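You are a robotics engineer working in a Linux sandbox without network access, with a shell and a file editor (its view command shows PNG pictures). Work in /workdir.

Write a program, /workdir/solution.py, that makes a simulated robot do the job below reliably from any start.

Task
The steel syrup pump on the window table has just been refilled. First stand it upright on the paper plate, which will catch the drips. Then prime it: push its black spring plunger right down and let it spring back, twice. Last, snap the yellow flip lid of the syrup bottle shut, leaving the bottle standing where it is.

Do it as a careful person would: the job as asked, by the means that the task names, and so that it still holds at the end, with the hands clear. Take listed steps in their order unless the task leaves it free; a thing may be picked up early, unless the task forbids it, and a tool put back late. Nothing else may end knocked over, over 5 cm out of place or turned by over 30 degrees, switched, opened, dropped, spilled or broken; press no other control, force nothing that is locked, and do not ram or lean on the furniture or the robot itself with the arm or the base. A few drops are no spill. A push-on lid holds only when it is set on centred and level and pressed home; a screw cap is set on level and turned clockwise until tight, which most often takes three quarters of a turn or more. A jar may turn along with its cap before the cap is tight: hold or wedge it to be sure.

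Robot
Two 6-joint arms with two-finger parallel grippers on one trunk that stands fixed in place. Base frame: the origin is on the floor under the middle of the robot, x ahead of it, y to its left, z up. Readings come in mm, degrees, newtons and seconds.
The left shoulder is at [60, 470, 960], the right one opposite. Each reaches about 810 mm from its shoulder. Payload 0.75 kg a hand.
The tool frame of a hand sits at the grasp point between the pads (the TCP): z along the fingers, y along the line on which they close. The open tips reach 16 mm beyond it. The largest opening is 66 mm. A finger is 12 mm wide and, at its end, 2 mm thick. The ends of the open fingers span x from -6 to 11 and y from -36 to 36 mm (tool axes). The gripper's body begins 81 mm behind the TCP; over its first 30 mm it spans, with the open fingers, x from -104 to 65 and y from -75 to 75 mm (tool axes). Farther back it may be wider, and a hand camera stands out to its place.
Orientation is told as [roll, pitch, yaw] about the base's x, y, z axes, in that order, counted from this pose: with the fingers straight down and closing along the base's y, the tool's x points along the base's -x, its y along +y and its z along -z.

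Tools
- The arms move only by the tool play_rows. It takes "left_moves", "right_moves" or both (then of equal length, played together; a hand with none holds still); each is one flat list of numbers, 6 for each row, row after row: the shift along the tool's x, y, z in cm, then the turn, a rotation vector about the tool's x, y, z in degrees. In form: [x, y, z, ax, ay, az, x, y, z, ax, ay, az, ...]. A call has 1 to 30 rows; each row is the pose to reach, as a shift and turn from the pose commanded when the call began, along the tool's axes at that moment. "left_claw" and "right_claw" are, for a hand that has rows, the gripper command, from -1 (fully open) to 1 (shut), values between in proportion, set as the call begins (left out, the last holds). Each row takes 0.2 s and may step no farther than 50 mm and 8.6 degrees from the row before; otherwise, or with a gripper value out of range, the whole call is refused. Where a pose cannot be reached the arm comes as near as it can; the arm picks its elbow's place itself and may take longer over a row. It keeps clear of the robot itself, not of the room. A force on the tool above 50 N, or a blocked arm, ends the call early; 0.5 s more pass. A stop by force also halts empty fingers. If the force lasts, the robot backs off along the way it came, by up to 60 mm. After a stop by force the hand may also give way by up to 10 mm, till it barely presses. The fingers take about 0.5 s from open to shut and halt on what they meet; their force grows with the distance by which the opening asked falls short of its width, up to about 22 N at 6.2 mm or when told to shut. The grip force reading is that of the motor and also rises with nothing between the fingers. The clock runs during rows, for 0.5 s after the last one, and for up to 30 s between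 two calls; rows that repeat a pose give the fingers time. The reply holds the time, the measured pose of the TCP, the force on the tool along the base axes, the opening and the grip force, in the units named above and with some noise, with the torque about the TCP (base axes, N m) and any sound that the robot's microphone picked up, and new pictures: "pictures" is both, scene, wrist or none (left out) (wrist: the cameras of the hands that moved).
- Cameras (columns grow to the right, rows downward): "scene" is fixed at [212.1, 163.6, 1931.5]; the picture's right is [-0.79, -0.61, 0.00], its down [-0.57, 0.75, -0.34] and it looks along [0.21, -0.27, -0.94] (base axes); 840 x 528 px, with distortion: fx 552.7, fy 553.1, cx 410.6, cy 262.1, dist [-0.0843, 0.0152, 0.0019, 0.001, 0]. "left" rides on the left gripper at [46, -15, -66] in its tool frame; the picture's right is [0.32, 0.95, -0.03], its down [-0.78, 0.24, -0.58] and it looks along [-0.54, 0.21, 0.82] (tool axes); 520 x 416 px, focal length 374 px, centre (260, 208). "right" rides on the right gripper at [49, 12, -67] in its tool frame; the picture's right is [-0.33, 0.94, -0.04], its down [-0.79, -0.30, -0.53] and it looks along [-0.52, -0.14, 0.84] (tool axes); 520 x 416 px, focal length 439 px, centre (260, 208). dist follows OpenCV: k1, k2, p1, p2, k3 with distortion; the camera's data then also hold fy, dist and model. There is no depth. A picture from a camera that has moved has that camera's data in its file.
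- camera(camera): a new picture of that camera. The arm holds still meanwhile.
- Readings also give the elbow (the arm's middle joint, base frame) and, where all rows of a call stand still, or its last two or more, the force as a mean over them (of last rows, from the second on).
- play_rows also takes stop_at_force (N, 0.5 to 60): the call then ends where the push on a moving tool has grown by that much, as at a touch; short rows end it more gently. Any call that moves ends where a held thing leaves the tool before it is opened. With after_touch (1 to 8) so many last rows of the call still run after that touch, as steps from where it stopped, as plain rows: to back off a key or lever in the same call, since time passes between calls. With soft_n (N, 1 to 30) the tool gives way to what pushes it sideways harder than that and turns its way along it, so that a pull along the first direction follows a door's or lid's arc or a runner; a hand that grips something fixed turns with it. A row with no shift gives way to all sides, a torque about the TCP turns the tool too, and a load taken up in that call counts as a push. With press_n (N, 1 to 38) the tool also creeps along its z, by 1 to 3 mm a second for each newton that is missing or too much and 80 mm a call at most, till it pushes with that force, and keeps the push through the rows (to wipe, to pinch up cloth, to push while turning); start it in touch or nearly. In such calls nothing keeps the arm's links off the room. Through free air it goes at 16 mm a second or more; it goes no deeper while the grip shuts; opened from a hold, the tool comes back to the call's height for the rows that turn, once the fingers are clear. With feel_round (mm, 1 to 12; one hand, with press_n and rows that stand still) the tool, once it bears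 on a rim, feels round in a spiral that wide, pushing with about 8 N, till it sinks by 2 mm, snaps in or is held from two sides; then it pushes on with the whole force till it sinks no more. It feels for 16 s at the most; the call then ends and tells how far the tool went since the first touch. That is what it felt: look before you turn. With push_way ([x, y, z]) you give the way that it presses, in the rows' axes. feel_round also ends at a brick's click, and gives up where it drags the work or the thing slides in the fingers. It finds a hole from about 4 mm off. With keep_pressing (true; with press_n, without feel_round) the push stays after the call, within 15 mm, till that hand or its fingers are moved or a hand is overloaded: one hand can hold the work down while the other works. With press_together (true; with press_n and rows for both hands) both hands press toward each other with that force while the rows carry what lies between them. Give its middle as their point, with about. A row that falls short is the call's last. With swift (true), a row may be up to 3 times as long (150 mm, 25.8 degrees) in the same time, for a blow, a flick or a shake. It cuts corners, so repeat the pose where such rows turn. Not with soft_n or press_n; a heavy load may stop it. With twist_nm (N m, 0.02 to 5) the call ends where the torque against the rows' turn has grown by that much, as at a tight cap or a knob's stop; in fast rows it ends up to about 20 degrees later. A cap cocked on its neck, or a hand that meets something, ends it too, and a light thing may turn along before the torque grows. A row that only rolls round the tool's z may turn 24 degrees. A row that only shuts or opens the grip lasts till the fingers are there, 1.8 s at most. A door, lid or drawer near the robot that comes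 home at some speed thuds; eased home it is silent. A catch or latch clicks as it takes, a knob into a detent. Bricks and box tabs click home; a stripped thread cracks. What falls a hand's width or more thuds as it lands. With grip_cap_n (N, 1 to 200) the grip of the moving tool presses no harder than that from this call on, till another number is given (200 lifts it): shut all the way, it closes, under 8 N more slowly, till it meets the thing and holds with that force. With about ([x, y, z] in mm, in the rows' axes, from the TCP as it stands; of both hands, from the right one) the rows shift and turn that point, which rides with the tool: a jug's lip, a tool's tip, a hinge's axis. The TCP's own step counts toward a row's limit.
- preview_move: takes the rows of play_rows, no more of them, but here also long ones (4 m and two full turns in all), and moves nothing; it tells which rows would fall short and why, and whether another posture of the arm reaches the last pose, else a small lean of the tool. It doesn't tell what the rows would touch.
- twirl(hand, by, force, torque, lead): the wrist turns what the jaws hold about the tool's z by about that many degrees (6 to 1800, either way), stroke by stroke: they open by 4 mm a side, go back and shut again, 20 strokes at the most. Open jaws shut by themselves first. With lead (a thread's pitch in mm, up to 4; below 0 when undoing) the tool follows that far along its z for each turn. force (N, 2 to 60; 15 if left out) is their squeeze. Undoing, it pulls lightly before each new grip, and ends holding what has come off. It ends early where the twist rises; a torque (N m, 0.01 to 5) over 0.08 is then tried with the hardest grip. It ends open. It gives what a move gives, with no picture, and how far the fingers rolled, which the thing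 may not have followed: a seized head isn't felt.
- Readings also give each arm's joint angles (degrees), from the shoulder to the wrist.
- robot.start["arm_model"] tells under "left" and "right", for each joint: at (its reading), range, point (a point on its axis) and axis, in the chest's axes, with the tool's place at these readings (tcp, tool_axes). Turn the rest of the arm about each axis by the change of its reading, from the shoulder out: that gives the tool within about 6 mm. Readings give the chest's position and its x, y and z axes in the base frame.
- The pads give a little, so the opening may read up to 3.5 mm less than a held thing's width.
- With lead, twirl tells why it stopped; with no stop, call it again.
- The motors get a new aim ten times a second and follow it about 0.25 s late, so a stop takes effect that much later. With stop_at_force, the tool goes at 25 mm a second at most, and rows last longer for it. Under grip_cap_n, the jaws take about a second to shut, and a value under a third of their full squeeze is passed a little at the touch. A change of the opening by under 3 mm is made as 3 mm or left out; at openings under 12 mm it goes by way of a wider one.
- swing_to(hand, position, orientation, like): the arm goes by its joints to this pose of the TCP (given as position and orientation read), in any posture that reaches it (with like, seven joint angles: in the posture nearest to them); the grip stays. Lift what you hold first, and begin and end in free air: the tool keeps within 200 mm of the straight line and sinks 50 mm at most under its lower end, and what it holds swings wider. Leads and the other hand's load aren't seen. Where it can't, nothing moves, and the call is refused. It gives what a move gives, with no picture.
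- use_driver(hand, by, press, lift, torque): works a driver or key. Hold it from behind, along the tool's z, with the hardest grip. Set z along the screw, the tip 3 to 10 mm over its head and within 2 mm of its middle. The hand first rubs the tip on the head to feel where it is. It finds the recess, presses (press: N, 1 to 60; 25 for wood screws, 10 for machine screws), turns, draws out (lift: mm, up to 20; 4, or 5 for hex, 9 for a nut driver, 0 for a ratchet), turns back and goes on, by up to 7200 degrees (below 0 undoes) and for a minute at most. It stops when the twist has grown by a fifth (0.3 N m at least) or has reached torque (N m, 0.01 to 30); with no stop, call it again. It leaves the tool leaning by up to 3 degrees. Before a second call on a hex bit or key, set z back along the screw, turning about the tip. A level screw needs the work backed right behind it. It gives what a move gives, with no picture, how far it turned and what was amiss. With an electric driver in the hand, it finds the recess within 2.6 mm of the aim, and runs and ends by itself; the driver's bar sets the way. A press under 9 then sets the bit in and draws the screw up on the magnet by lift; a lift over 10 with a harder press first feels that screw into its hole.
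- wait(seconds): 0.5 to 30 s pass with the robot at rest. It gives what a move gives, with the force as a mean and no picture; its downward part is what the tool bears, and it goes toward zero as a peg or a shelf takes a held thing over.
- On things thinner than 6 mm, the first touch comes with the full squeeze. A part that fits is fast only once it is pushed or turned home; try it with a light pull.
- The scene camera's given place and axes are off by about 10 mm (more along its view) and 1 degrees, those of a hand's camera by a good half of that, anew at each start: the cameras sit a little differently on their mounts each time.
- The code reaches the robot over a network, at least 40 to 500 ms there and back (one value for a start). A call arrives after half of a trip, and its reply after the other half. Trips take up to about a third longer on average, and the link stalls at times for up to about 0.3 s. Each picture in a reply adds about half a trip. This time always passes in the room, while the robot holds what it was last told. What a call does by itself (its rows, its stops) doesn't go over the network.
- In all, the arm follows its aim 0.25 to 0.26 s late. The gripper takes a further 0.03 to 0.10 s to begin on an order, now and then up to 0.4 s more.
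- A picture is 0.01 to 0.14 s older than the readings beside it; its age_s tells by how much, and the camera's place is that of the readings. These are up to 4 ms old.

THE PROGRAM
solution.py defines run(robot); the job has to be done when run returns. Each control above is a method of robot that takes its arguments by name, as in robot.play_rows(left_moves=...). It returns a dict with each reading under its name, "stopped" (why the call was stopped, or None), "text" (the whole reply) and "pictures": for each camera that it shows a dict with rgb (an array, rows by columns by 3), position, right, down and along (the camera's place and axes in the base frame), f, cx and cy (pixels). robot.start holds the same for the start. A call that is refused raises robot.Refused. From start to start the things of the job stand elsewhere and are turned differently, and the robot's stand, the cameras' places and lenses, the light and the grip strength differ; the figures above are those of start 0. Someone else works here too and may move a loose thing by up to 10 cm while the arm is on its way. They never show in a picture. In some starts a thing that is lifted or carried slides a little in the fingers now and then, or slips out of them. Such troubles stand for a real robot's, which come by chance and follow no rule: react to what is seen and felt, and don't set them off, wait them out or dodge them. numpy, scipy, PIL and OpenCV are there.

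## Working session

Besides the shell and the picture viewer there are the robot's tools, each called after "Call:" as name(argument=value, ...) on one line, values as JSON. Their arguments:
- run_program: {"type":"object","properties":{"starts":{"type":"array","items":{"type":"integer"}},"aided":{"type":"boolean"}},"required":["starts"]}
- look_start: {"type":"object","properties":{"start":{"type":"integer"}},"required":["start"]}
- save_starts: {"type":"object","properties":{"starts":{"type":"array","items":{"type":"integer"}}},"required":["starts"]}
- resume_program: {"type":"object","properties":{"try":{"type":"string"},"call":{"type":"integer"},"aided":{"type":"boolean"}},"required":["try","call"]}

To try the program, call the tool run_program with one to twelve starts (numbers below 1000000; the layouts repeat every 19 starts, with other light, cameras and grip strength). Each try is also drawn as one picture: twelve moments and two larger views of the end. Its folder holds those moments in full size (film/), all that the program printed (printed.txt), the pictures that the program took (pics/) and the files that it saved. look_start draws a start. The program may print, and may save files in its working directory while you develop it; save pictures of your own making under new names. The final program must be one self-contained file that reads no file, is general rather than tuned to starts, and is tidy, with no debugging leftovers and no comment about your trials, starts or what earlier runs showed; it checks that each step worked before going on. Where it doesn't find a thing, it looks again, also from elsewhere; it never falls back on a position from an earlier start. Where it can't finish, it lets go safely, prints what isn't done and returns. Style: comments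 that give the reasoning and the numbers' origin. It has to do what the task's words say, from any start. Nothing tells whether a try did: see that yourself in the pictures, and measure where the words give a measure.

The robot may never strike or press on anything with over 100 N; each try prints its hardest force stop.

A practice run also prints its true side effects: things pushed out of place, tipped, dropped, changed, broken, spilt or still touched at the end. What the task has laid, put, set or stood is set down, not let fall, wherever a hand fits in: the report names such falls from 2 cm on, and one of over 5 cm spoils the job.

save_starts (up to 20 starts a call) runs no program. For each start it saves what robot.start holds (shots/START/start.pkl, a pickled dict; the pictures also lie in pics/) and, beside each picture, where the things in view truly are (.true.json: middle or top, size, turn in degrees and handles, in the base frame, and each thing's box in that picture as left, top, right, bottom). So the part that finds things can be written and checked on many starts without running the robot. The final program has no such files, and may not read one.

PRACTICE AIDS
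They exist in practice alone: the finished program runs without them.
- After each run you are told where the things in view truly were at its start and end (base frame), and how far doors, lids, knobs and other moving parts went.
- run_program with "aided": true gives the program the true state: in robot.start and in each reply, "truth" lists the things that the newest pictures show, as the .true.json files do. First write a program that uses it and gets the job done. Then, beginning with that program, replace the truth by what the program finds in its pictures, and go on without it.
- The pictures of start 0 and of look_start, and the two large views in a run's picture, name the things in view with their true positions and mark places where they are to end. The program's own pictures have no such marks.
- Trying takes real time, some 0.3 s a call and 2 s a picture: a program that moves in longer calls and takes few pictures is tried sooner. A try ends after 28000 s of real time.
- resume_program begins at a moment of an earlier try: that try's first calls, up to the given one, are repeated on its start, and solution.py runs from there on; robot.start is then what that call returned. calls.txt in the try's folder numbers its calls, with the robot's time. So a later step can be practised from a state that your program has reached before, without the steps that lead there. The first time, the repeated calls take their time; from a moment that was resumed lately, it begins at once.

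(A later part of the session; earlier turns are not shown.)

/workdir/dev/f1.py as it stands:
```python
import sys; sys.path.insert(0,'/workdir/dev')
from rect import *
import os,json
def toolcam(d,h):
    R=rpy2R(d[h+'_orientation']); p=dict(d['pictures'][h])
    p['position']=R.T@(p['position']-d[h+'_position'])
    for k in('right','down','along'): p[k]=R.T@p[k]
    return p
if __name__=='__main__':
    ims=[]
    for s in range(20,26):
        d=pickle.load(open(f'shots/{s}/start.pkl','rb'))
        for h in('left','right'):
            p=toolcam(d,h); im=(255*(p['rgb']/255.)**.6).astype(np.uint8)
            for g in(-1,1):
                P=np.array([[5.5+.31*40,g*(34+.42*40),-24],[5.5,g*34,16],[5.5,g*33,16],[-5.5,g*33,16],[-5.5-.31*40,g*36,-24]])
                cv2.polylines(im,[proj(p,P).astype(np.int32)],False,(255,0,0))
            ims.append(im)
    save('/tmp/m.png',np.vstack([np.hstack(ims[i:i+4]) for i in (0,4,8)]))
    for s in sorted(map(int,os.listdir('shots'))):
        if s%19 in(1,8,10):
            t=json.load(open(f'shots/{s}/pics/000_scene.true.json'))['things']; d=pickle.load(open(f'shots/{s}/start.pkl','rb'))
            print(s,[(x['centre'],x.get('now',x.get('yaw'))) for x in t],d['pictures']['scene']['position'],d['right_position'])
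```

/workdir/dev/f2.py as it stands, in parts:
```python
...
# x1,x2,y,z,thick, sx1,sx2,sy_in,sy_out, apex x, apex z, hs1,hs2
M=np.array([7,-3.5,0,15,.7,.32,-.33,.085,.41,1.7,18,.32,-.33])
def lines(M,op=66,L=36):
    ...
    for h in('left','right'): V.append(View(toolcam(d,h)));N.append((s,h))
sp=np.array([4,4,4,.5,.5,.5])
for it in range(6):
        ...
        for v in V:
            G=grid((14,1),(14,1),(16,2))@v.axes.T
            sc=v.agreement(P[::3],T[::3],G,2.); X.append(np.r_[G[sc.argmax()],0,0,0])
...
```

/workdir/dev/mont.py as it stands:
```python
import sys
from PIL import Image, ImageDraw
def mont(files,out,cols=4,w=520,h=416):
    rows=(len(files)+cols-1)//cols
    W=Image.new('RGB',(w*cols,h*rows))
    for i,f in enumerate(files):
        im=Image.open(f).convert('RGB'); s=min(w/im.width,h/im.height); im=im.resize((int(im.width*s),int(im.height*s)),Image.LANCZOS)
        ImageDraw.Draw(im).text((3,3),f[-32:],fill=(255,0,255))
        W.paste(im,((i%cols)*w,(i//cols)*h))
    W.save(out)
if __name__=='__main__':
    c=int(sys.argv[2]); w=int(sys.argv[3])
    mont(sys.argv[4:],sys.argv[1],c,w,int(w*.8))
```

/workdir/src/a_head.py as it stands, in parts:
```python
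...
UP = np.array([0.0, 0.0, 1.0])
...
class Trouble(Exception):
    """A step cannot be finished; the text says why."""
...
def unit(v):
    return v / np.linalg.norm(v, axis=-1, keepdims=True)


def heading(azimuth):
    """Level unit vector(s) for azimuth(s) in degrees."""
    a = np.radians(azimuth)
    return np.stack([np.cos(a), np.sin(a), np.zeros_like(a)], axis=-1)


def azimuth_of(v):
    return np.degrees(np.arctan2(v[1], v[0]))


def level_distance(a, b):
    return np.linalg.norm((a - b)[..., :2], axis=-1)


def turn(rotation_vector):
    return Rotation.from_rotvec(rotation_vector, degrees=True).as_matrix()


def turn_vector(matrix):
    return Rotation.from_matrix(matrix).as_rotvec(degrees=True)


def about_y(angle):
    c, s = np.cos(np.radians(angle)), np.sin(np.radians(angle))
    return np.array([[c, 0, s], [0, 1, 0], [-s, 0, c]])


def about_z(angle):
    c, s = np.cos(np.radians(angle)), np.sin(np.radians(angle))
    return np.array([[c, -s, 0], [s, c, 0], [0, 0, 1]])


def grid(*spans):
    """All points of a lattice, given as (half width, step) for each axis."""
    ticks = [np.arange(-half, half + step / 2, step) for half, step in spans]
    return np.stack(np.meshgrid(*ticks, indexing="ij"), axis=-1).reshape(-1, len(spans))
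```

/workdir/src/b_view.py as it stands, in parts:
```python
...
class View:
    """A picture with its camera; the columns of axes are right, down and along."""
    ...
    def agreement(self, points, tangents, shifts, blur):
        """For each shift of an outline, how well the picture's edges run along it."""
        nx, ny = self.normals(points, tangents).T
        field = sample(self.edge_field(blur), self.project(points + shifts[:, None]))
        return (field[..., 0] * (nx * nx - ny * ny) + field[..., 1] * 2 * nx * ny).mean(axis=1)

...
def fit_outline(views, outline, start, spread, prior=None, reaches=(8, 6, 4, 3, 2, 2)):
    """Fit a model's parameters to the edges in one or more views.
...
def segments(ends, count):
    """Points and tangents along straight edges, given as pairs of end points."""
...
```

View /tmp/m.png

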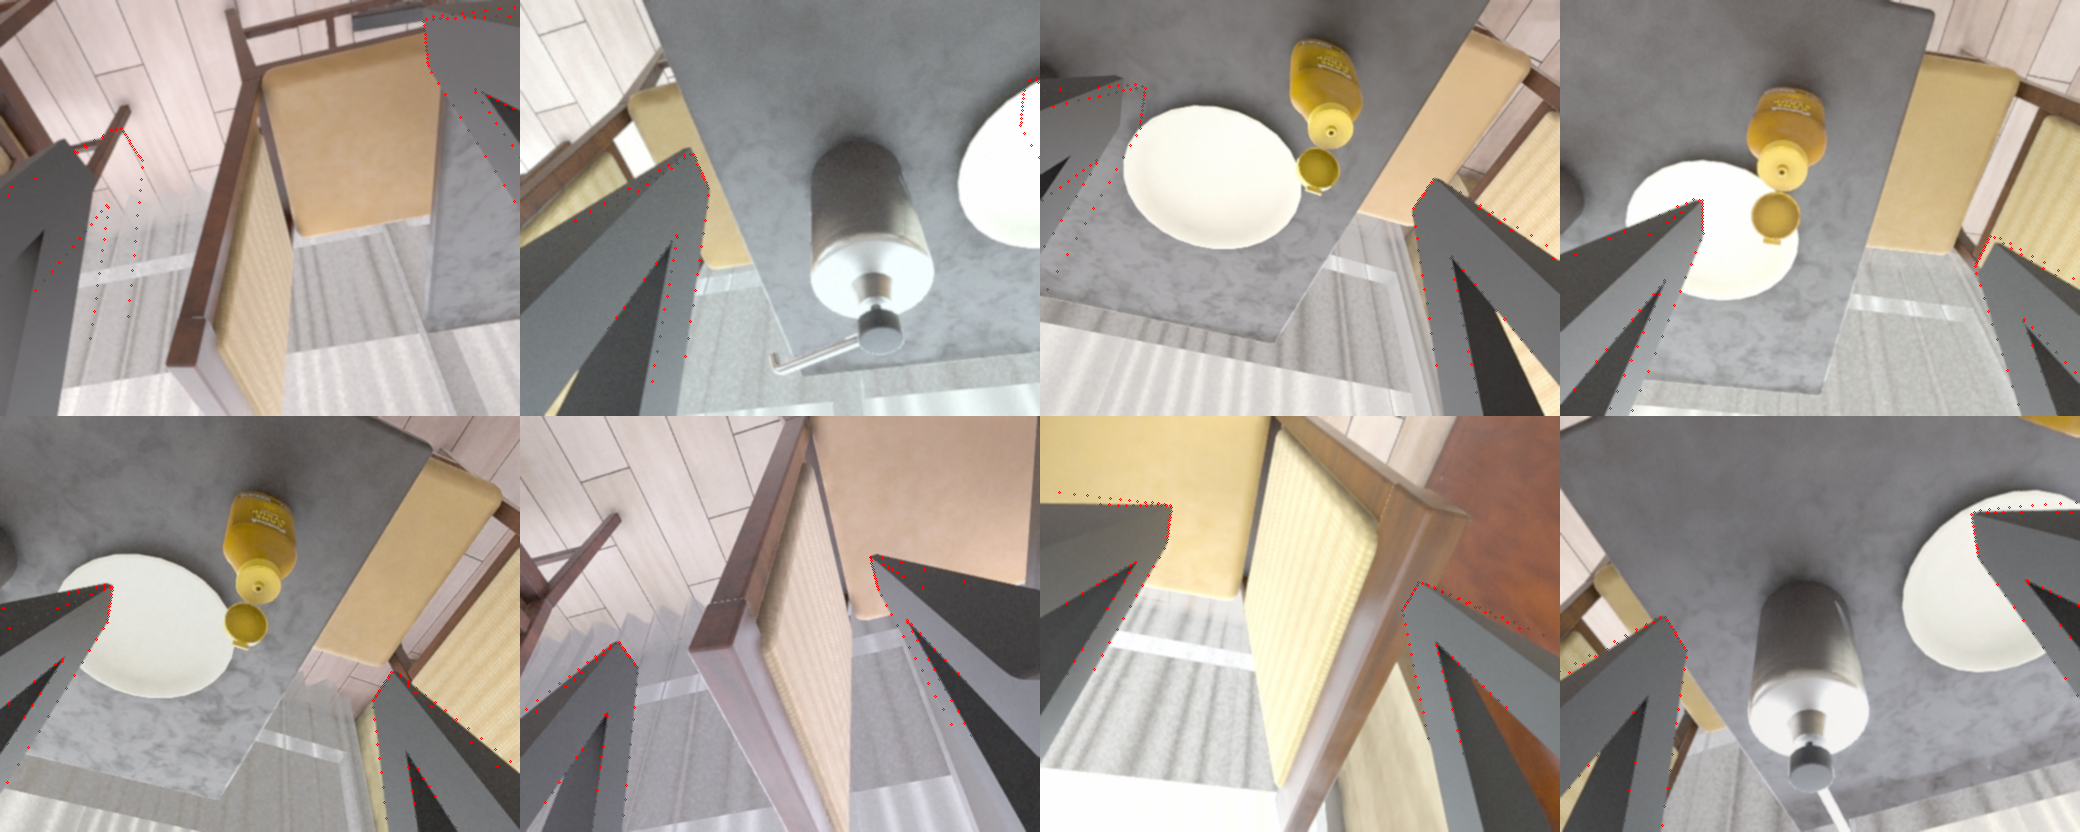

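```bash
cd /workdir && python3 - <<'EOF'
s=open('dev/f2.py').read()
s=s.replace("M=np.array([7,-3.5,0,15,.7,.32,-.33,.085,.41,1.7,18,.32,-.33])","M=np.array([9,-1,0,16.4,.7,.206,-.347,.092,.45,2.9,18.27,.206,-.348])")
s=s.replace("grid((14,1),(14,1),(16,2))","grid((13,1),(13,1),(24,2))").replace("sp=np.array([4,4,4,.5,.5,.5])","sp=np.array([5,4,6,.5,.5,.5])")
open('dev/f2.py','w').write(s)
EOF
python3 dev/f2.py
```

```text
0 [ 9.306 -0.922 -0.    16.182  0.934  0.196 -0.345  0.091  0.451  3.026 18.282  0.206 -0.346] [0.776 0.887 0.931 0.957 0.984] [ 0.03  -0.239 -0.325  0.005  0.118  0.009] [4.775 3.665 5.879 0.277 0.197 0.277]
1 [ 9.344 -0.92  -0.    16.17   0.904  0.194 -0.345  0.091  0.452  3.034 18.283  0.206 -0.347] [0.826 0.91  0.943 0.964 0.988] [ 0.059 -0.236 -0.003  0.004 -0.047  0.01 ] [4.764 3.629 5.891 0.295 0.211 0.298]
2 [ 9.25  -0.901 -0.    16.149  1.164  0.198 -0.344  0.091  0.443  3.045 18.278  0.207 -0.347] [0.826 0.914 0.94  0.966 0.987] [ 0.057 -0.235  0.016  0.004 -0.058  0.011] [4.763 3.628 5.892 0.295 0.209 0.297]
3 [ 9.216 -0.897 -0.    16.15   1.256  0.2   -0.344  0.091  0.438  3.048 18.283  0.207 -0.347] [0.829 0.909 0.942 0.965 0.99 ] [ 0.019 -0.24   0.01   0.002 -0.027  0.008] [4.769 3.631 5.89  0.295 0.219 0.3  ]
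4 [ 9.206 -0.896 -0.    16.151  1.283  0.2   -0.344  0.091  0.437  3.048 18.283  0.207 -0.346] [0.828 0.91  0.944 0.965 0.987] [ 0.011 -0.241  0.003  0.002 -0.018  0.007] [4.769 3.631 5.891 0.296 0.221 0.302]
5 [ 9.202 -0.896 -0.    16.151  1.292  0.201 -0.344  0.091  0.437  3.048 18.283  0.207 -0.346] [0.829 0.91  0.944 0.965 0.988] [ 0.009 -0.241  0.002  0.001 -0.016  0.006] [4.768 3.63  5.891 0.296 0.222 0.302]
[0.447 0.449 0.001 0.542 0.076 0.002 0.004 0.002 0.005 0.447 0.085 0.002 0.004]
cam-frame std [3.622 3.163 6.886] [ 9.759  8.087 20.277]
left [ 51.058 -13.245 -64.44 ] [5.639 5.374 6.43 ] [ 50.619 -13.905 -64.188] [3.597 3.649 1.905]
right [ 50.183  12.074 -64.527] [5.516 5.314 6.032] [ 50.641  12.251 -64.775] [3.367 3.843 1.945]
```

```bash
cd /workdir && cat > src/c_fingers.py <<'EOF'
# ---------------------------------------------------------------- the fingers

# A finger is a hollow wedge.  Its edges were fitted to hand-camera pictures (tool axes):
# the end runs from x = -0.9 to 9.2 at z = 16.1, and the slopes are per mm back from it.
TIP_LOW, TIP_HIGH, TIP_Z, TIP_THICKNESS = -0.9, 9.2, 16.1, 1.3
SLOPE_LOW, SLOPE_HIGH, SLOPE_INNER, SLOPE_OUTER = -0.345, 0.203, 0.091, 0.437
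HOLLOW_X, HOLLOW_BACK = 3.05, 18.3


def finger_edges(opening):
    """The fingers' edges that the hand's camera sees, in tool axes."""
    high = np.array([TIP_HIGH, opening / 2, TIP_Z])
    low = np.array([TIP_LOW, opening / 2, TIP_Z])
    outer = high + [0, TIP_THICKNESS, 0]
    hollow = np.array([HOLLOW_X, opening / 2 + SLOPE_INNER * HOLLOW_BACK, TIP_Z - HOLLOW_BACK])
    rising, falling = np.array([[SLOPE_HIGH, SLOPE_INNER, -1], [SLOPE_LOW, SLOPE_INNER, -1]])
    one = np.array([(high, low), (high, high + 36 * rising), (low, low + 36 * falling),
                    (outer, outer + 36 * np.array([SLOPE_HIGH, SLOPE_OUTER, -1])),
                    (hollow, hollow + 26 * rising), (hollow, hollow + 26 * falling)])
    return segments(np.concatenate([one, one * [1, -1, 1]]), 12)


def fit_mount(view, opening):
    """Where a hand's camera truly sits, from its fingers; view is given in tool axes."""
    points, tangents = finger_edges(opening)
    # Four times the stated error of the mount, which is largest along the view.
    shifts = grid((13, 1), (13, 1), (26, 2)) @ view.axes.T
    shift = shifts[view.agreement(points[::3], tangents[::3], shifts, 2.0).argmax()]

    def outline(x, _):
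        moved = (points + x[:3] - view.position) @ turn(x[3:]).T + view.position
        return moved, tangents, np.ones(len(points), bool)

    x, quality = fit_outline([view], outline, np.r_[shift, 0, 0, 0], [5] * 3 + [0.5] * 3, np.zeros(6))
    return view.position - x[:3], turn(x[3:]).T @ view.axes, quality


EOF
cat > src/e_arm.py <<'EOF'
# ---------------------------------------------------------------- the arms

# Link lengths and the crank of the upper arm, as worked out from arm_model.
UPPER_ARM, FOREARM, HAND, CRANK = 305.9, 300.0, 199.7, 11.23
# The joints' ranges less a margin.  The elbow stays a little bent, and the wrist bent
# to one side, so that no path meets a singular posture.
JOINT_LOW = np.array([-130.0, -90.0, 25.0, -160.0, 12.0, -165.0])
JOINT_HIGH = np.array([130.0, 67.0, 160.0, 160.0, 120.0, 165.0])
OPEN, SHUT, WIDEST = -1.0, 1.0, 66.0


def hand_axes(azimuth, dip, roll=0.0):
    """Fingers pointing along azimuth and dip below level; at roll 0 the camera is on top.

    From there it looks down on the work, with the dark table behind it.
    """
    return about_z(azimuth) @ about_y(90 + dip) @ about_z(180 + roll)


def between(start, end, step=15.0):
    """Poses on the straight way from one pose to another, the first left out."""
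    shift, spin = end[0] - start[0], turn_vector(start[1].T @ end[1])
    count = int(max(np.linalg.norm(shift) / step, np.linalg.norm(spin) / (step / 4))) + 1
    return [(start[0] + shift * k / count, start[1] @ turn(spin * k / count))
            for k in range(1, count + 1)]


class Arm:
    """One arm: its kinematics, its last readings and the pose it was last told."""

    def __init__(self, robot, side):
        self.robot, self.side = robot, side
        self.shoulder = np.add(robot.start["chest position"], robot.start["arm_model"][side]["point"][1])
        self.read(robot.start)
        self.aim = self.position, self.axes
        self.mount = None
        self.heard = ""

    def read(self, reply):
        self.position = np.array(reply[self.side + "_position"], float)
        angles = Rotation.from_euler("xyz", reply[self.side + "_orientation"], degrees=True)
        self.axes = angles.as_matrix() @ np.diag([-1.0, 1.0, -1.0])
        self.force = np.array(reply[self.side + "_ft_force"], float)
        self.opening = reply[self.side + "_opening"]

    def bearing(self, point):
        return azimuth_of(point - self.shoulder)

    def links(self, q):
        """Elbow, wrist and the tool's pose at six joint angles."""
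        waist = about_z(q[0])
        elbow = self.shoulder + UPPER_ARM * waist @ about_y(q[1] + CRANK)[:, 2]
        forearm = waist @ about_y(q[1] + q[2])
        wrist = elbow + FOREARM * forearm[:, 2]
        axes = forearm @ about_z(q[3]) @ about_y(q[4]) @ about_z(q[5])
        return elbow, wrist, (wrist + HAND * axes[:, 2], axes)

    def joints(self, pose):
        """Joint angles for a pose, elbow up; out of reach gives a straight elbow."""
        position, axes = pose
        wrist = position - HAND * axes[:, 2] - self.shoulder
        cosine = (wrist @ wrist - UPPER_ARM ** 2 - FOREARM ** 2) / (2 * UPPER_ARM * FOREARM)
        bend = np.arccos(np.clip(cosine, -1, 1))
        lean = (np.arctan2(np.hypot(wrist[0], wrist[1]), wrist[2])
                - np.arctan2(FOREARM * np.sin(bend), UPPER_ARM + FOREARM * np.cos(bend)))
        waist, lean, bend = azimuth_of(wrist), np.degrees(lean), np.degrees(bend)
        m = (about_z(waist) @ about_y(lean + bend)).T @ axes
        return np.r_[waist, lean - CRANK, bend + CRANK, np.degrees(
            [np.arctan2(m[1, 2], m[0, 2]), np.arccos(np.clip(m[2, 2], -1, 1)), np.arctan2(m[2, 1], -m[2, 0])])]

    def play(self, poses, claw=None):
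        """Go through poses, one a row.  False if the robot stopped the move."""
        for first in range(0, len(poses), 30):
            position, axes = self.aim
            part = poses[first:first + 30]
            rows = [np.r_[(p - position) @ axes / 10, turn_vector(axes.T @ a)] for p, a in part]
            order = {self.side + "_moves": np.ravel(rows).tolist()}
            if claw is not None:
                order[self.side + "_claw"] = claw
            reply = self.robot.play_rows(**order)
            self.read(reply)
            self.heard += " ".join(line for line in reply["text"].splitlines() if "sound" in line)
            if reply["stopped"]:
                self.aim = self.position, self.axes
                return False
            self.aim = part[-1]
        return True

    def move(self, position, axes=None, step=15.0):
        return self.play(between(self.aim, (position, self.aim[1] if axes is None else axes), step))

    def shift(self, by, step=15.0):
        return self.move(self.aim[0] + by, step=step)

    def settle(self, position, within=1.5):
        """Friction leaves the tool short of its aim: aim beyond by what is missing."""
        for _ in range(3):
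            if np.linalg.norm(position - self.position) < within:
                break
            beyond = self.aim[0] - self.position
            self.move(position + np.clip(beyond, -20, 20))       # more would mean contact

    def grip(self, claw):
        self.play([self.aim] * 4, claw)

    def snapshot(self):
        """The hand camera's picture, with the camera's stated place in tool axes."""
        picture = self.robot.camera(camera=self.side)["pictures"][self.side]
        view = View(picture)
        return View(picture, (view.position - self.position) @ self.axes, self.axes.T @ view.axes)

    def look(self):
        """A view from the hand's camera, placed where it truly sits on the hand."""
        picture = self.robot.camera(camera=self.side)["pictures"][self.side]
        return View(picture, self.position + self.axes @ self.mount[0], self.axes @ self.mount[1])

    def calibrate(self):
        """Find the camera's mount.  Part closed, both fingers are sure to be in view."""
        for opening in (48.0, 58.0, 40.0):
            if self.mount is None:
                self.grip(1 - 2 * opening / WIDEST)
                position, axes, quality = fit_mount(self.snapshot(), self.opening)
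                dbg("mount", self.side, position, quality)
                if quality > 0.7:
                    self.mount = position, axes
        self.grip(OPEN)
        if self.mount is None:
            raise Trouble(f"the {self.side} camera does not show its fingers")

    def viewpoint(self, target, axes, distance):
        """The tool's pose that shows target from that distance, clear of the open fingers."""
        camera = self.mount[0] if self.mount else np.array([50.0, 0.0, -65.0])
        sight = unit(np.array([2.0, 0.0, TIP_Z]) - camera)
        return target - axes @ (camera + distance * sight), axes


EOF
cat > dev/dbg.py <<'EOF'
import pickle as _pickle
np.set_printoptions(precision=1,suppress=True,linewidth=200)
_LOG=[]
def dbg(*a): print(*[round(float(x),2) if isinstance(x,(float,np.floating)) else x for x in a])
def truth(n):
    for e in _LOG[::-1]:
        if e[0]=='note': continue
        for t in e[2].get('truth') or []:
            if t['name']==n: return t
def note(tag,**k): _LOG.append(('note',dict(k,tag=tag),{}))
def keep(tag,v,arm=None,**k):
    note(tag,picture=v.picture,position=v.position,axes=v.axes,tool=None if arm is None else (arm.position,arm.axes),opening=None if arm is None else arm.opening,side=None if arm is None else arm.side,
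         truth={n:truth(n) for n in('maple syrup pump','maple syrup pump head','paper plate','cane syrup bottle','cane syrup bottle flip lid')},**k)
    return v
class _Log:
    def __init__(s,robot):
        s.r=robot; s.start=robot.start; s.Refused=robot.Refused; _LOG.clear(); _LOG.append(('start',{},robot.start))
    def __getattr__(s,n):
        f=getattr(s.r,n)
        def g(**k):
            o=f(**k); _LOG.append((n,k,o))
            extra={a:b for a,b in o.items() if not a.startswith(('left','right','chest')) and a not in('text','truth','pictures','time_s','taken') and b}
            if extra: print('   !!',o.get('time_s'),extra)
            return o
        return g
_run=run
def run(robot):
    try: _run(_Log(robot))
    finally: _pickle.dump(_LOG,open('log.pkl','wb'))
EOF
cat > dev/e3.py <<'EOF'
def ok(q): return np.all(q>JOINT_LOW)&np.all(q<JOINT_HIGH)
def jgo(a,pose,lift=15):
    q0=a.joints(a.aim); q1=a.joints(pose); dbg('jgo',q1,ok(q1)); e=np.eye(6)[1]*lift; P=[]
    W=[q0,q0-e,q1-e,q1]
    for x,y in zip(W,W[1:]):
        n=int(np.abs((y-x)*[2.5,2.5,2,1,1,1]).sum()/8)+1
        P+=[a.links(x+(y-x)*(i+1)/n)[2] for i in range(n)]
    a.play(P)
def show(a,tag=''):
    h=truth('maple syrup pump head');p=truth('maple syrup pump');l=truth('cane syrup bottle flip lid');b=truth('cane syrup bottle')
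    dbg(tag,'p',a.position,'p-aim',a.position-a.aim[0],'dq',a.joints((a.position,a.axes))-a.joints(a.aim),'F',a.force,'op',a.opening,'|',*((h['now'],p['centre'],p['tilt']) if not tag.startswith('L') else (l['now'],b['centre'],b['tilt'],b['yaw'])))
def run(r):
    arms=[Arm(r,'left'),Arm(r,'right')]
    K=np.array(truth('maple syrup pump head')['handles'][0]); P=np.array(truth('paper plate')['centre']); P[2]=K[2]
    for a in arms:
        jgo(a,a.links(np.array([0,-19,90,0,109,0.]))[2],0); a.calibrate()
    keep('scene',View(r.camera(camera='scene')['pictures']['scene']))
    a=min(arms,key=lambda a:max(level_distance(a.shoulder,K),level_distance(a.shoulder,P)))
    sp=truth('maple syrup pump')['yaw']-90
    de=max((-25,25),key=lambda d:heading(a.bearing(K)+d)@heading(float(sp))-(d/100 if a.side=='left' else 0))
    R=hand_axes(a.bearing(K)+de,15)
    jgo(a,a.viewpoint(K-40*UP,R,260)); keep('pump',a.look(),a)
    K=np.array(truth('maple syrup pump head')['handles'][0])
    a.move(*a.viewpoint(K-40*UP,R,170)); keep('pump',a.look(),a)
    G=K-45*UP-R@[3,0,0]; f=heading(a.bearing(K)+de)
    a.move(G-50*f); a.settle(G-50*f); keep('pre',a.look(),a)
    a.move(G); show(a); a.settle(G); keep('at',a.look(),a); show(a)
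    a.grip(SHUT); keep('held',a.look(),a); show(a,'shut')
    for i in range(4): a.shift(13*UP,5); show(a,'lift')
    keep('held',a.look(),a); show(a)
    R=hand_axes(a.bearing(P)+de,15); G=P-45*UP-R@[3,0,0]; f=heading(a.bearing(P)+de)
    a.move(G+52*UP,R); keep('scene_held',View(r.camera(camera='scene')['pictures']['scene'])); show(a,'over')
    a.shift(-25*UP,5)
    for i in range(5): a.shift(-8*UP,4); show(a,'down')
    a.grip(OPEN); show(a,'open'); a.move(G-60*f); a.move(*a.viewpoint(P-40*UP,R,170)); keep('pump',a.look(),a);show(a)
    a.move(*a.viewpoint(P-100*UP,R,330)); keep('pump',a.look(),a)
    K=np.array(truth('maple syrup pump head')['handles'][0])
    for R in(hand_axes(a.bearing(K)+de,35),hand_axes(a.bearing(K)+de*.4,48)):
        jgo(a,a.viewpoint(K-30*UP,R,150),5); keep('pump',a.look(),a)
        G=K-R@[TIP_LOW,0,TIP_Z]; a.grip(SHUT); a.move(G+15*UP); a.settle(G+15*UP); show(a,'above')
        for i in range(14):
            if not a.shift(-7*UP,4): break
            show(a,'press')
            if a.force[2]>36: break
        keep('pressed',a.look(),a); show(a)
        a.move(G+25*UP); a.grip(OPEN); show(a)
    l=truth('cane syrup bottle flip lid'); H=np.array(l['pivot']); ax=np.array(l['axis']); u=np.cross(ax,UP)
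    jgo(a,a.links(np.array([0,-19,90,0,109,0.]))[2],15)
    a=arms[0]; R=hand_axes(azimuth_of(u)-80,30)
    jgo(a,a.viewpoint(H+10*UP,R,220)); keep('cap',a.look(),a)
    l=truth('cane syrup bottle flip lid'); H=np.array(l['pivot'])
    a.move(*a.viewpoint(H+10*UP,R,140)); keep('cap',a.look(),a)
    a.grip(SHUT); c=R@[4,0,8]
    def at(th,rad=28): return H+rad*(-np.cos(np.radians(th))*u+np.sin(np.radians(th))*UP)-c
    a.move(H+65*u+45*UP-c); a.move(H+60*u-15*UP-c); a.settle(H+60*u-15*UP-c); show(a,'L0')
    for th in range(195,40,-15):
        a.move(at(th,36),step=5); a.settle(at(th,36),3); show(a,'L%d'%th)
    a.shift(50*UP); a.grip(OPEN); a.move(*a.viewpoint(H+10*UP,R,140)); keep('cap',a.look(),a); show(a,'Lup')
    R=hand_axes(a.bearing(H)-25,65)
    a.shift(30*UP); a.move(*a.viewpoint(H-19*u+10*UP,R,140)); keep('cap',a.look(),a); a.grip(SHUT)
    H=np.array(truth('cane syrup bottle flip lid')['pivot'])
    G=H-22*u+9*UP-R@[TIP_LOW,0,TIP_Z]; a.move(G+30*UP); a.settle(G+30*UP)
    for i in range(16):
        if not a.shift(-6*UP,4): break
        show(a,'Lpress')
        if a.force[2]>30 or truth('cane syrup bottle')['tilt']>5: break
    a.move(G+30*UP); a.grip(OPEN); a.move(*a.viewpoint(H-19*u+10*UP,R,140)); keep('cap',a.look(),a); show(a,'Lend')
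EOF
cat src/a_head.py src/b_view.py src/c_fingers.py src/e_arm.py dev/e3.py dev/dbg.py > solution.py
```

```text
(no output)
```

Call:
run_program(starts=[0], aided=true)

```text
start 0: the program ran to its end; ended at 261 s after 169 calls; force stops 0; side effects: spilled 29 ml or g; plate was pushed out of place; something was spilt; plate hangs over the edge; picture: runs/007_start0/film.png
truly, at the start (base frame, mm): maple syrup pump middle [528.0, -258.0, 873.0], turned 90.0 degrees; paper plate middle [562.0, -27.0, 783.0], turned 119.0 degrees; maple syrup pump head middle [550.0, -258.0, 996.0], slid to -0.0 (shut 0.0, open 13.0); cane syrup bottle flip lid middle [398.0, 43.0, 950.0], turned to 124.0 degrees (shut 0.0, open 150.0); cane syrup bottle middle [366.0, 42.0, 854.0], turned -88.0 degrees
truly, at the end (base frame, mm): maple syrup pump middle [546.0, -35.0, 873.0], turned 107.0 degrees; paper plate middle [588.0, 134.0, 783.0], turned 117.0 degrees; maple syrup pump head middle [567.0, -29.0, 996.0], slid to -0.0 (shut 0.0, open 13.0); cane syrup bottle flip lid middle [369.0, 40.0, 940.0], turned to -0.0 degrees (shut 0.0, open 150.0); cane syrup bottle middle [369.0, 40.0, 854.0], turned -95.0 degrees; first window table middle [592.0, -121.0, 388.0], turned -88.0 degrees
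truly, parts that move: maple syrup pump head slides from 0 (shut) to 13 (open) mm: -0 at the start, -0 to 11.4 on the way, -0 at the end; cane syrup bottle flip lid turns from 0 (shut) to 150 (open) degrees: 124 at the start, -0 to 124.1 on the way, -0 at the end
 -22.5] dq [ 0.   1.9  0.8 -0.3 -0.6  0.9] F [-0.7  0.8 -8. ] op 0.0 | 12.4 [369.0, 40.0, 854.0] 0 -95.0
L75 p [373.   51.3 968.7] p-aim [  0.7   4.3 -21. ] dq [ 0.5  1.8  0.8 -0.1  0.1  0.9] F [ 0.8  1.  -7.6] op 0.0 | 7.2 [369.0, 40.0, 854.0] 0 -95.0
L60 p [363.7  51.8 962.5] p-aim [ -0.3   3.1 -21.9] dq [ 0.1  1.9  0.8 -0.3 -0.3  1.2] F [-2.3  0.  -8.5] op 0.0 | 5.5 [369.0, 40.0, 854.0] 0 -95.0
L45 p [359.2  49.4 961. ] p-aim [ 5.1  0.4 -1.7] dq [ 0.5  0.6 -0.5 -0.   0.1  0.3] F [11.4 -6.6  1.7] op 0.0 | 4.2 [369.0, 40.0, 854.0] 0 -95.0
Lup p [383.8  77.5 987.2] p-aim [ 0.2 -2.7  1.7] dq [-0.5 -0.1 -0.4  0.6 -0.9 -0.5] F [-0.6 -3.   5.5] op 66.1 | 5.5 [369.0, 40.0, 854.0] 0 -95.0
Lpress p [363.7  43.2 985. ] p-aim [ 1.6  1.5 -0.5] dq [-0.   0.1 -0.1  0.9  0.2 -0.4] F [ 3.5 -3.4  5.7] op 0.0 | 5.5 [369.0, 40.0, 854.0] 0 -95.0
Lpress p [363.7  43.2 980.2] p-aim [1.6 1.5 0.7] dq [-0.1 -0.2  0.   1.  -0.  -0.6] F [ 2.7 -2.8  6.7] op 0.0 | 5.5 [369.0, 40.0, 854.0] 0 -95.0
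Lpress p [363.7  43.2 974.1] p-aim [1.6 1.5 0.6] dq [-0.  -0.1 -0.2  0.9  0.2 -0.3] F [ 1.7 -3.2  7.7] op 0.0 | 5.5 [369.0, 40.0, 854.0] 0 -95.0
Lpress p [363.8  43.1 968.2] p-aim [1.7 1.4 0.7] dq [-0.1 -0.1 -0.1  1.1  0.1 -0.6] F [ 1.  -2.8  6.2] op 0.0 | 5.5 [369.0, 40.0, 854.0] 0 -95.0
Lpress p [363.8  42.4 964. ] p-aim [1.7 0.7 2.5] dq [-0.1 -0.2 -0.2  0.9  0.1 -0.4] F [ 2.7 -3.7  9.1] op 0.0 | 4.9 [369.0, 40.0, 854.0] 0 -95.0
Lpress p [365.1  40.4 963.6] p-aim [ 3.  -1.3  8.1] dq [-0.  -0.5 -0.7  0.7  0.  -0.5] F [ 4.9 -5.1 14.3] op 0.0 | 3.9 [370.0, 39.0, 854.0] 1 -95.0
   !! 251.6 {'heard': 'click'}
Lpress p [365.4  39.4 962.2] p-aim [ 3.3 -2.3 12.7] dq [-0.1 -0.8 -1.   0.8  0.1 -0.6] F [ 2.3 -3.3 13.5] op 0.0 | 0.4 [370.0, 38.0, 854.0] 2 -95.0
Lpress p [366.7  37.8 962.2] p-aim [ 4.6 -3.9 18.7] dq [-0.  -1.2 -1.2  0.5 -0.1 -0.4] F [ 5.8 -8.1 20.9] op 0.0 | -0.0 [371.0, 37.0, 855.0] 2 -95.0
Lpress p [367.7  36.  962.4] p-aim [ 5.6 -5.7 24.9] dq [-0.1 -1.6 -1.6  0.6 -0.1 -0.6] F [ 6.5 -7.8 23.9] op 0.0 | -0.0 [372.0, 36.0, 855.0] 3 -95.0
Lpress p [368.1  35.2 962.2] p-aim [ 6.  -6.5 30.7] dq [-0.1 -2.2 -1.6  0.5 -0.3 -0.6] F [  8.  -10.7  27.5] op 0.0 | -0.0 [372.0, 36.0, 855.0] 3 -95.0
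Lpress p [369.   33.9 962.2] p-aim [ 6.9 -7.8 36.7] dq [-0.1 -2.8 -1.7  0.4 -0.5 -0.6] F [  8.6 -10.1  31.3] op 0.0 | -0.0 [372.0, 35.0, 855.0] 4 -95.0
Lend p [372.6  48.2 988.2] p-aim [ -0.9   1.4 -11.8] dq [-0.3  0.6  0.9  0.9 -0.6 -0.3] F [-7.5  7.9 -5.5] op 66.1 | -0.0 [369.0, 40.0, 854.0] 0 -95.0
```

```bash
cd /workdir/runs/007_start0; head -68 printed.txt | sed 's/  */ /g; s/\.0,/,/g' | cut -c1-170; python3 /workdir/dev/mont.py /tmp/m.png 5 390 $(ls pics/*.png | grep -v 000_ | tail -n +4)
```

```text
jgo [ 0. -19. 90. 0. 109. 0.] True
mount left [ 44.4 -15.6 -72.3] 0.98
jgo [ 0. -19. 90. 0. 109. 0.] True
mount right [ 45.2 9.9 -65.5] 0.96
jgo [ 55.3 -16.8 132.5 -90.1 53.1 -68.8] True
 p [ 523.6 -259. 961.7] p-aim [-3.6 -1. 2.6] dq [ 0.3 -0.8 0.7 0.5 0.1 0.2] F [-10.5 -5.6 2.3] op 66.1 | -0.0 [528, -258, 873.0] 0
 p [ 527.9 -257.3 958.5] p-aim [-2.9 -0.3 2. ] dq [ 0.3 -0.6 0.5 0.4 0.1 -0.1] F [-9. -5.2 3.6] op 66.1 | -0.0 [528, -258, 873.0] 0
shut p [ 530.6 -261.3 960.3] p-aim [-0.2 -4.3 3.8] dq [-0.2 -0.6 0.3 0.5 0.3 -0.4] F [-11. -7.7 3.7] op 37.5 | -0.0 [529, -257, 873.0] 0
lift p [ 530.5 -261.3 960.3] p-aim [-0.3 -4.3 -9.2] dq [-0.3 0.8 0.4 0.3 0.2 0.5] F [-4. -4.4 -5.2] op 37.5 | -0.0 [528, -257, 873.0] 0
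lift p [ 530.5 -261.2 960.7] p-aim [ -0.3 -4.2 -21.8] dq [-0.3 2. 0.4 0.5 -0.2 0.3] F [ 3.9 1.8 -14.1] op 37.2 | -0.0 [528, -257, 873.0] 0
lift p [ 530.5 -261.4 970.3] p-aim [ -0.3 -4.4 -25.2] dq [-0.3 2.4 0.6 0.3 0. 0.4] F [ 5.6 1.2 -15.2] op 31.9 | -0.0 [528, -257, 873.0] 0
lift p [ 530. -260.9 974.7] p-aim [ -0.8 -3.9 -33.8] dq [-0.3 3.1 0.9 0.3 -0.1 1.1] F [ 4.3 1.7 -20.9] op 29.4 | -0.0 [527, -257, 873.0] 1
 p [ 530. -260.9 974.7] p-aim [ -0.8 -3.9 -33.8] dq [-0.3 3.1 0.9 0.3 -0.1 1.1] F [ 4.3 1.7 -20.9] op 29.4 | -0.0 [527, -257, 873.0] 1
over p [559.5 -33.7 976.9] p-aim [ -1.8 -6.5 -34.2] dq [-0.2 1.6 1.7 1.5 0.2 -0.2] F [-16.2 -20.2 -11.9] op 28.6 | -0.0 [551, -31, 875.0] 3
down p [562.6 -29.4 976.8] p-aim [ 1.3 -2.2 -1.3] dq [-0.2 0. -0.2 1.5 0. -1.6] F [-0.3 -0.8 2.1] op 28.6 | -0.0 [554, -27, 875.0] 2
down p [563.7 -29.3 977. ] p-aim [ 2.4 -2.1 6.9] dq [-0.3 -0.5 -0.3 0.8 -0.2 -1.7] F [-3.3 -4.2 6.4] op 28.0 | -0.0 [554, -27, 875.0] 2
down p [564.5 -28.9 977.1] p-aim [ 3.2 -1.7 15. ] dq [-0.3 -1. -0.7 1. -0. -2.2] F [-3.7 -6.2 9.2] op 28.0 | -0.0 [555, -27, 875.0] 3
down p [565. -28.3 977.5] p-aim [ 3.7 -1.1 23.4] dq [-0.2 -1.5 -0.9 0.6 0.2 -2.1] F [-3. -5. 12.1] op 28.0 | -0.0 [555, -27, 875.0] 3
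down p [565.5 -27.5 977.6] p-aim [ 4.2 -0.3 31.5] dq [-0.2 -2. -1.1 0.3 0.3 -2.1] F [-3.4 -5.2 15. ] op 28.0 | -0.0 [555, -26, 875.0] 3
open p [565.4 -27.4 977.3] p-aim [ 4.1 -0.2 31.2] dq [-0.2 -2. -1.1 0.2 0.4 -2.3] F [-3.4 -5. -1.1] op 65.8 | -0.0 [550, -31, 873.0] 0
 p [ 494.7 -57.7 1000.9] p-aim [ -0.4 -2.4 -20.5] dq [ 0.2 2.3 2.4 -7.8 3.1 8.1] F [10. 12.7 -5.6] op 65.8 | -0.0 [547, -33, 873.0] 0
jgo [ 51.7 24.7 76.4 -47.2 39.6 -118.5] True
above p [ 535.9 -37.8 1025.4] p-aim [-3. -0.2 -4.1] dq [ 0.7 -0.8 3.5 -6.8 -2.3 6.7] F [5.5 8. 3.6] op 0.0 | -0.0 [547, -33, 873.0] 0
press p [ 535.8 -38.4 1021.4] p-aim [-3.1 -0.8 -1.1] dq [ 0.7 -1. 3.4 -7. -2.1 6.9] F [4.4 6.8 4.6] op 0.0 | -0.0 [547, -33, 873.0] 0
press p [ 536.1 -38. 1020.4] p-aim [-2.8 -0.4 4.9] dq [ 0.7 -1.2 3. -7.2 -1.9 7. ] F [1.3 2.1 5.4] op 0.0 | -0.0 [547, -33, 873.0] 0
press p [ 536.2 -37.8 1016.1] p-aim [-2.7 -0.2 7.6] dq [ 0.7 -1.4 2.9 -7.3 -1.8 7. ] F [1.7 2.4 6.4] op 0.0 | -0.0 [547, -33, 873.0] 0
press p [ 536.5 -37.7 1014.5] p-aim [-2.4 -0.1 13. ] dq [ 0.7 -1.7 2.7 -7.8 -1.7 7.4] F [2.7 3. 9.6] op 0.0 | 1.6 [547, -33, 873.0] 0
press p [ 536.6 -36.7 1012.8] p-aim [-2.3 0.9 18.3] dq [ 0.7 -2.1 2.7 -8.2 -2.1 7.9] F [ 1.4 5.1 10.8] op 0.0 | 3.1 [547, -33, 873.0] 0
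press p [ 537.6 -35.7 1011.9] p-aim [-1.3 1.9 24.4] dq [ 0.7 -2.2 2. -8.3 -1.8 7.6] F [-0.1 1.4 12.4] op 0.0 | 4.2 [547, -33, 873.0] 0
press p [ 538.7 -34.9 1010.6] p-aim [-0.2 2.7 30.1] dq [ 0.7 -2.4 1.6 -8.7 -1.7 7.8] F [ 3. 5.2 14.7] op 0.0 | 5.3 [547, -33, 873.0] 0
press p [ 539.4 -34.5 1008.8] p-aim [ 0.5 3.1 35.3] dq [ 0.6 -2.8 1.6 -9.5 -1.8 8.6] F [ 4. 6.2 17.5] op 0.0 | 6.8 [547, -33, 873.0] 0
press p [ 539.9 -33.8 1008.7] p-aim [ 1. 3.8 42.2] dq [ 0.6 -3.1 1.1 -9.3 -1.5 8.2] F [ 1.6 4.7 19.3] op 0.0 | 7.0 [547, -33, 873.0] 0
press p [ 540.4 -33.1 1007.9] p-aim [ 1.5 4.5 48.4] dq [ 0.7 -3.5 0.8 -9.4 -1.3 8.2] F [ 0.5 4.5 21.5] op 0.0 | 7.9 [547, -33, 873.0] 0
press p [ 541.9 -32.9 1006.7] p-aim [ 3. 4.7 54.2] dq [ 0.5 -3.8 0.5 -9.6 -1.2 8.2] F [ 0.4 2.8 22.8] op 0.0 | 8.8 [547, -33, 873.0] 0
press p [ 542.7 -32.1 1005.6] p-aim [ 3.8 5.5 60.1] dq [ 0.5 -4.1 0.3 -10. -1.1 8.6] F [ 1.2 4. 26.1] op 0.0 | 10.0 [547, -33, 873.0] 0
press p [ 544. -31.7 1004.8] p-aim [ 5.1 5.9 66.3] dq [ 0.4 -4.5 -0.1 -9.8 -1.1 8.1] F [-1.6 -0.1 27.7] op 0.0 | 10.7 [547, -33, 873.0] 0
press p [ 544.8 -31.7 1003.9] p-aim [ 5.9 5.9 72.4] dq [ 0.4 -4.9 -0.2 -10.4 -0.9 8.6] F [-1.1 1.5 30.1] op 0.0 | 11.4 [547, -33, 873.0] 0
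 p [ 544.8 -31.7 1003.9] p-aim [ 5.9 5.9 72.4] dq [ 0.4 -4.9 -0.2 -10.4 -0.9 8.6] F [-1.1 1.5 30.1] op 0.0 | 11.4 [547, -33, 873.0] 0
 p [ 531.2 -39.2 1018.9] p-aim [ -3.7 -2.5 -23.1] dq [ 0.6 -0.1 5.4 -7.2 -3.2 7.8] F [-1.2 0.3 -0.3] op 66.1 | -0.0 [547, -33, 873.0] 0
jgo [ 44.4 28.7 61.9 -11.1 48.6 -163.2] True
above p [ 538.4 -37.6 1034.6] p-aim [-5. -3.6 3. ] dq [ 0.6 -3.4 6.6 -3.5 -5.6 3.1] F [-16.1 -16.6 -6.8] op 0.0 | -0.0 [547, -33, 873.0] 0
press p [ 539.3 -35.7 1032.1] p-aim [-4.1 -1.7 7.5] dq [ 0.6 -3.1 5.5 -3.2 -5.2 2.7] F [1.5 1.9 6.2] op 0.0 | -0.0 [547, -33, 873.0] 0
press p [ 539.9 -34.6 1024.7] p-aim [-3.5 -0.6 7.1] dq [ 0.6 -2.7 4.8 -3.1 -4.9 2.4] F [0.7 1.5 6.1] op 0.0 | -0.0 [547, -33, 873.0] 0
press p [ 540.1 -34.7 1018.6] p-aim [-3.3 -0.7 8. ] dq [ 0.6 -2.7 4.7 -3.4 -4.8 2.6] F [1.7 2.5 5.9] op 0.0 | -0.0 [547, -33, 873.0] 0
press p [ 541.3 -33.9 1015.7] p-aim [-2.1 0.1 12.1] dq [ 0.6 -2.8 4.5 -3.7 -5.3 3.1] F [ 6. 5.2 10.3] op 0.0 | 2.2 [547, -33, 873.0] 0
press p [ 542.1 -32.8 1013.7] p-aim [-1.3 1.2 17.1] dq [ 0.6 -3. 4.1 -3.7 -5.5 2.9] F [ 7.5 6.9 12. ] op 0.0 | 3.9 [547, -33, 873.0] 0
press p [ 542.8 -31.8 1012.5] p-aim [-0.6 2.2 22.9] dq [ 0.6 -3.1 3.4 -4. -5.2 3. ] F [ 7.1 7.2 15.2] op 0.0 | 4.8 [547, -33, 873.0] 0
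press p [ 543.7 -31.1 1011. ] p-aim [ 0.3 2.9 28.4] dq [ 0.6 -3.3 3.1 -4.2 -5.3 3.1] F [ 9.7 9.7 17.4] op 0.0 | 6.3 [547, -33, 873.0] 0
press p [ 544.1 -30.5 1010.1] p-aim [ 0.7 3.5 34.5] dq [ 0.6 -3.6 2.7 -4.2 -5.2 3.1] F [ 7.8 8.9 18.7] op 0.0 | 6.7 [547, -33, 873.0] 0
press p [ 545.4 -29.9 1009.8] p-aim [ 2. 4.1 41.2] dq [ 0.6 -3.8 2.2 -4.4 -5.1 3.3] F [ 5.3 6. 19.8] op 0.0 | 7.0 [547, -33, 873.0] 0
press p [ 546.3 -29.4 1008.5] p-aim [ 2.9 4.6 46.9] dq [ 0.5 -4.1 1.9 -4.6 -5.1 3.4] F [ 6.4 6.4 21.9] op 0.0 | 8.3 [547, -33, 873.0] 0
press p [ 546.9 -28.8 1006.4] p-aim [ 3.5 5.2 51.8] dq [ 0.5 -4.5 1.9 -4.9 -5.5 3.7] F [ 9.6 10.8 24.4] op 0.0 | 10.1 [547, -33, 873.0] 0
press p [ 546.6 -25.4 1006.1] p-aim [ 3.2 8.6 58.5] dq [ 0.7 -4.7 1.4 -5. -5.6 3.8] F [10. 11.1 25. ] op 0.0 | 8.8 [547, -33, 873.0] 0
press p [ 547.1 -24.5 1004.1] p-aim [ 3.7 9.5 63.5] dq [ 0.8 -4.9 1. -5.1 -5.2 3.9] F [-1.8 0.1 25.3] op 0.0 | 10.0 [547, -33, 873.0] 0
press p [ 547.3 -24. 1002.9] p-aim [ 3.9 10. 69.3] dq [ 0.8 -5.3 0.9 -5.2 -5.2 3.8] F [ 0.3 4.3 29.5] op 0.0 | 11.0 [547, -33, 873.0] 0
 p [ 547.3 -24. 1002.9] p-aim [ 3.9 10. 69.3] dq [ 0.8 -5.3 0.9 -5.2 -5.2 3.8] F [ 0.3 4.3 29.5] op 0.0 | 11.0 [547, -33, 873.0] 0
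 p [ 533.3 -38.9 1025.3] p-aim [ -5.1 -0.6 -19.3] dq [ 0.9 -1.5 6.8 -3.6 -5.6 3.4] F [-1.3 -2.8 -0.6] op 65.8 | -0.0 [546, -35, 873.0] 0
jgo [ 0. -19. 90. 0. 109. 0.] True
jgo [-30.9 0.2 111.2 -68.4 43.3 -90. ] True
L0 p [442.5 53. 918.3] p-aim [ 1.3 1.5 -4.5] dq [ 0.2 0.5 -0.1 0.4 -0. 0.4] F [ 3.9 -3.2 -0.2] op 0.0 | 124.1 [366, 42, 854.0] 0 -88.0
L195 p [418. 52.1 926.6] p-aim [ -0.9 5.1 -20.6] dq [0.4 1.7 0.7 0.2 0.1 0.7] F [-1.6 3.3 -7.5] op 0.0 | 98.1 [368, 40, 854.0] 0 -93.0
L180 p [418.7 53.5 932.8] p-aim [ 0.2 3.8 -23.7] dq [ 0.2 2.1 0.5 0.2 -0.4 0.5] F [-0.9 0.8 -7.7] op 0.0 | 92.9 [369, 40, 854.0] 0 -95.0
L165 p [417.3 51. 947.7] p-aim [ -1.7 3. -18.2] dq [ 0. 1.3 0.8 0.2 -0.3 0.5] F [-3.7 1.5 -5.9] op 0.0 | 82.4 [369, 40, 854.0] 0 -95.0
L150 p [415.1 50.9 953.4] p-aim [ -0.8 2.7 -21.1] dq [ 0.1 1.7 0.7 -0.1 -0.3 0.8] F [-1.8 3.1 -6.4] op 0.0 | 80.0 [369, 40, 854.0] 0 -95.0
L135 p [407.5 51.3 960.2] p-aim [ -0.5 2.4 -21.8] dq [ 0.1 1.9 0.6 0.3 -0.2 0.3] F [ 0.1 1.8 -8.3] op 0.0 | 70.5 [369, 40, 854.0] 0 -95.0
L120 p [401. 51.5 964.9] p-aim [ 0.2 3.4 -22.8] dq [ 0.2 1.9 0.8 -0. -0.2 0.8] F [-0.2 2. -8.1] op 0.0 | 51.8 [369, 40, 854.0] 0 -95.0
L105 p [391.4 51.7 969.9] p-aim [ 0.3 4.5 -20.7] dq [0.4 1.6 0.8 0.4 0.1 0.4] F [ 0.7 1.5 -8.2] op 0.0 | 21.0 [369, 40, 854.0] 0 -95.0
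L90 p [382.8 51.1 970. ] p-aim [ 0. 2.3 -22.5] dq [ 0. 1.9 0.8 -0.3 -0.6 0.9] F [-0.7 0.8 -8. ] op 0.0 | 12.4 [369, 40, 854.0] 0 -95.0
```

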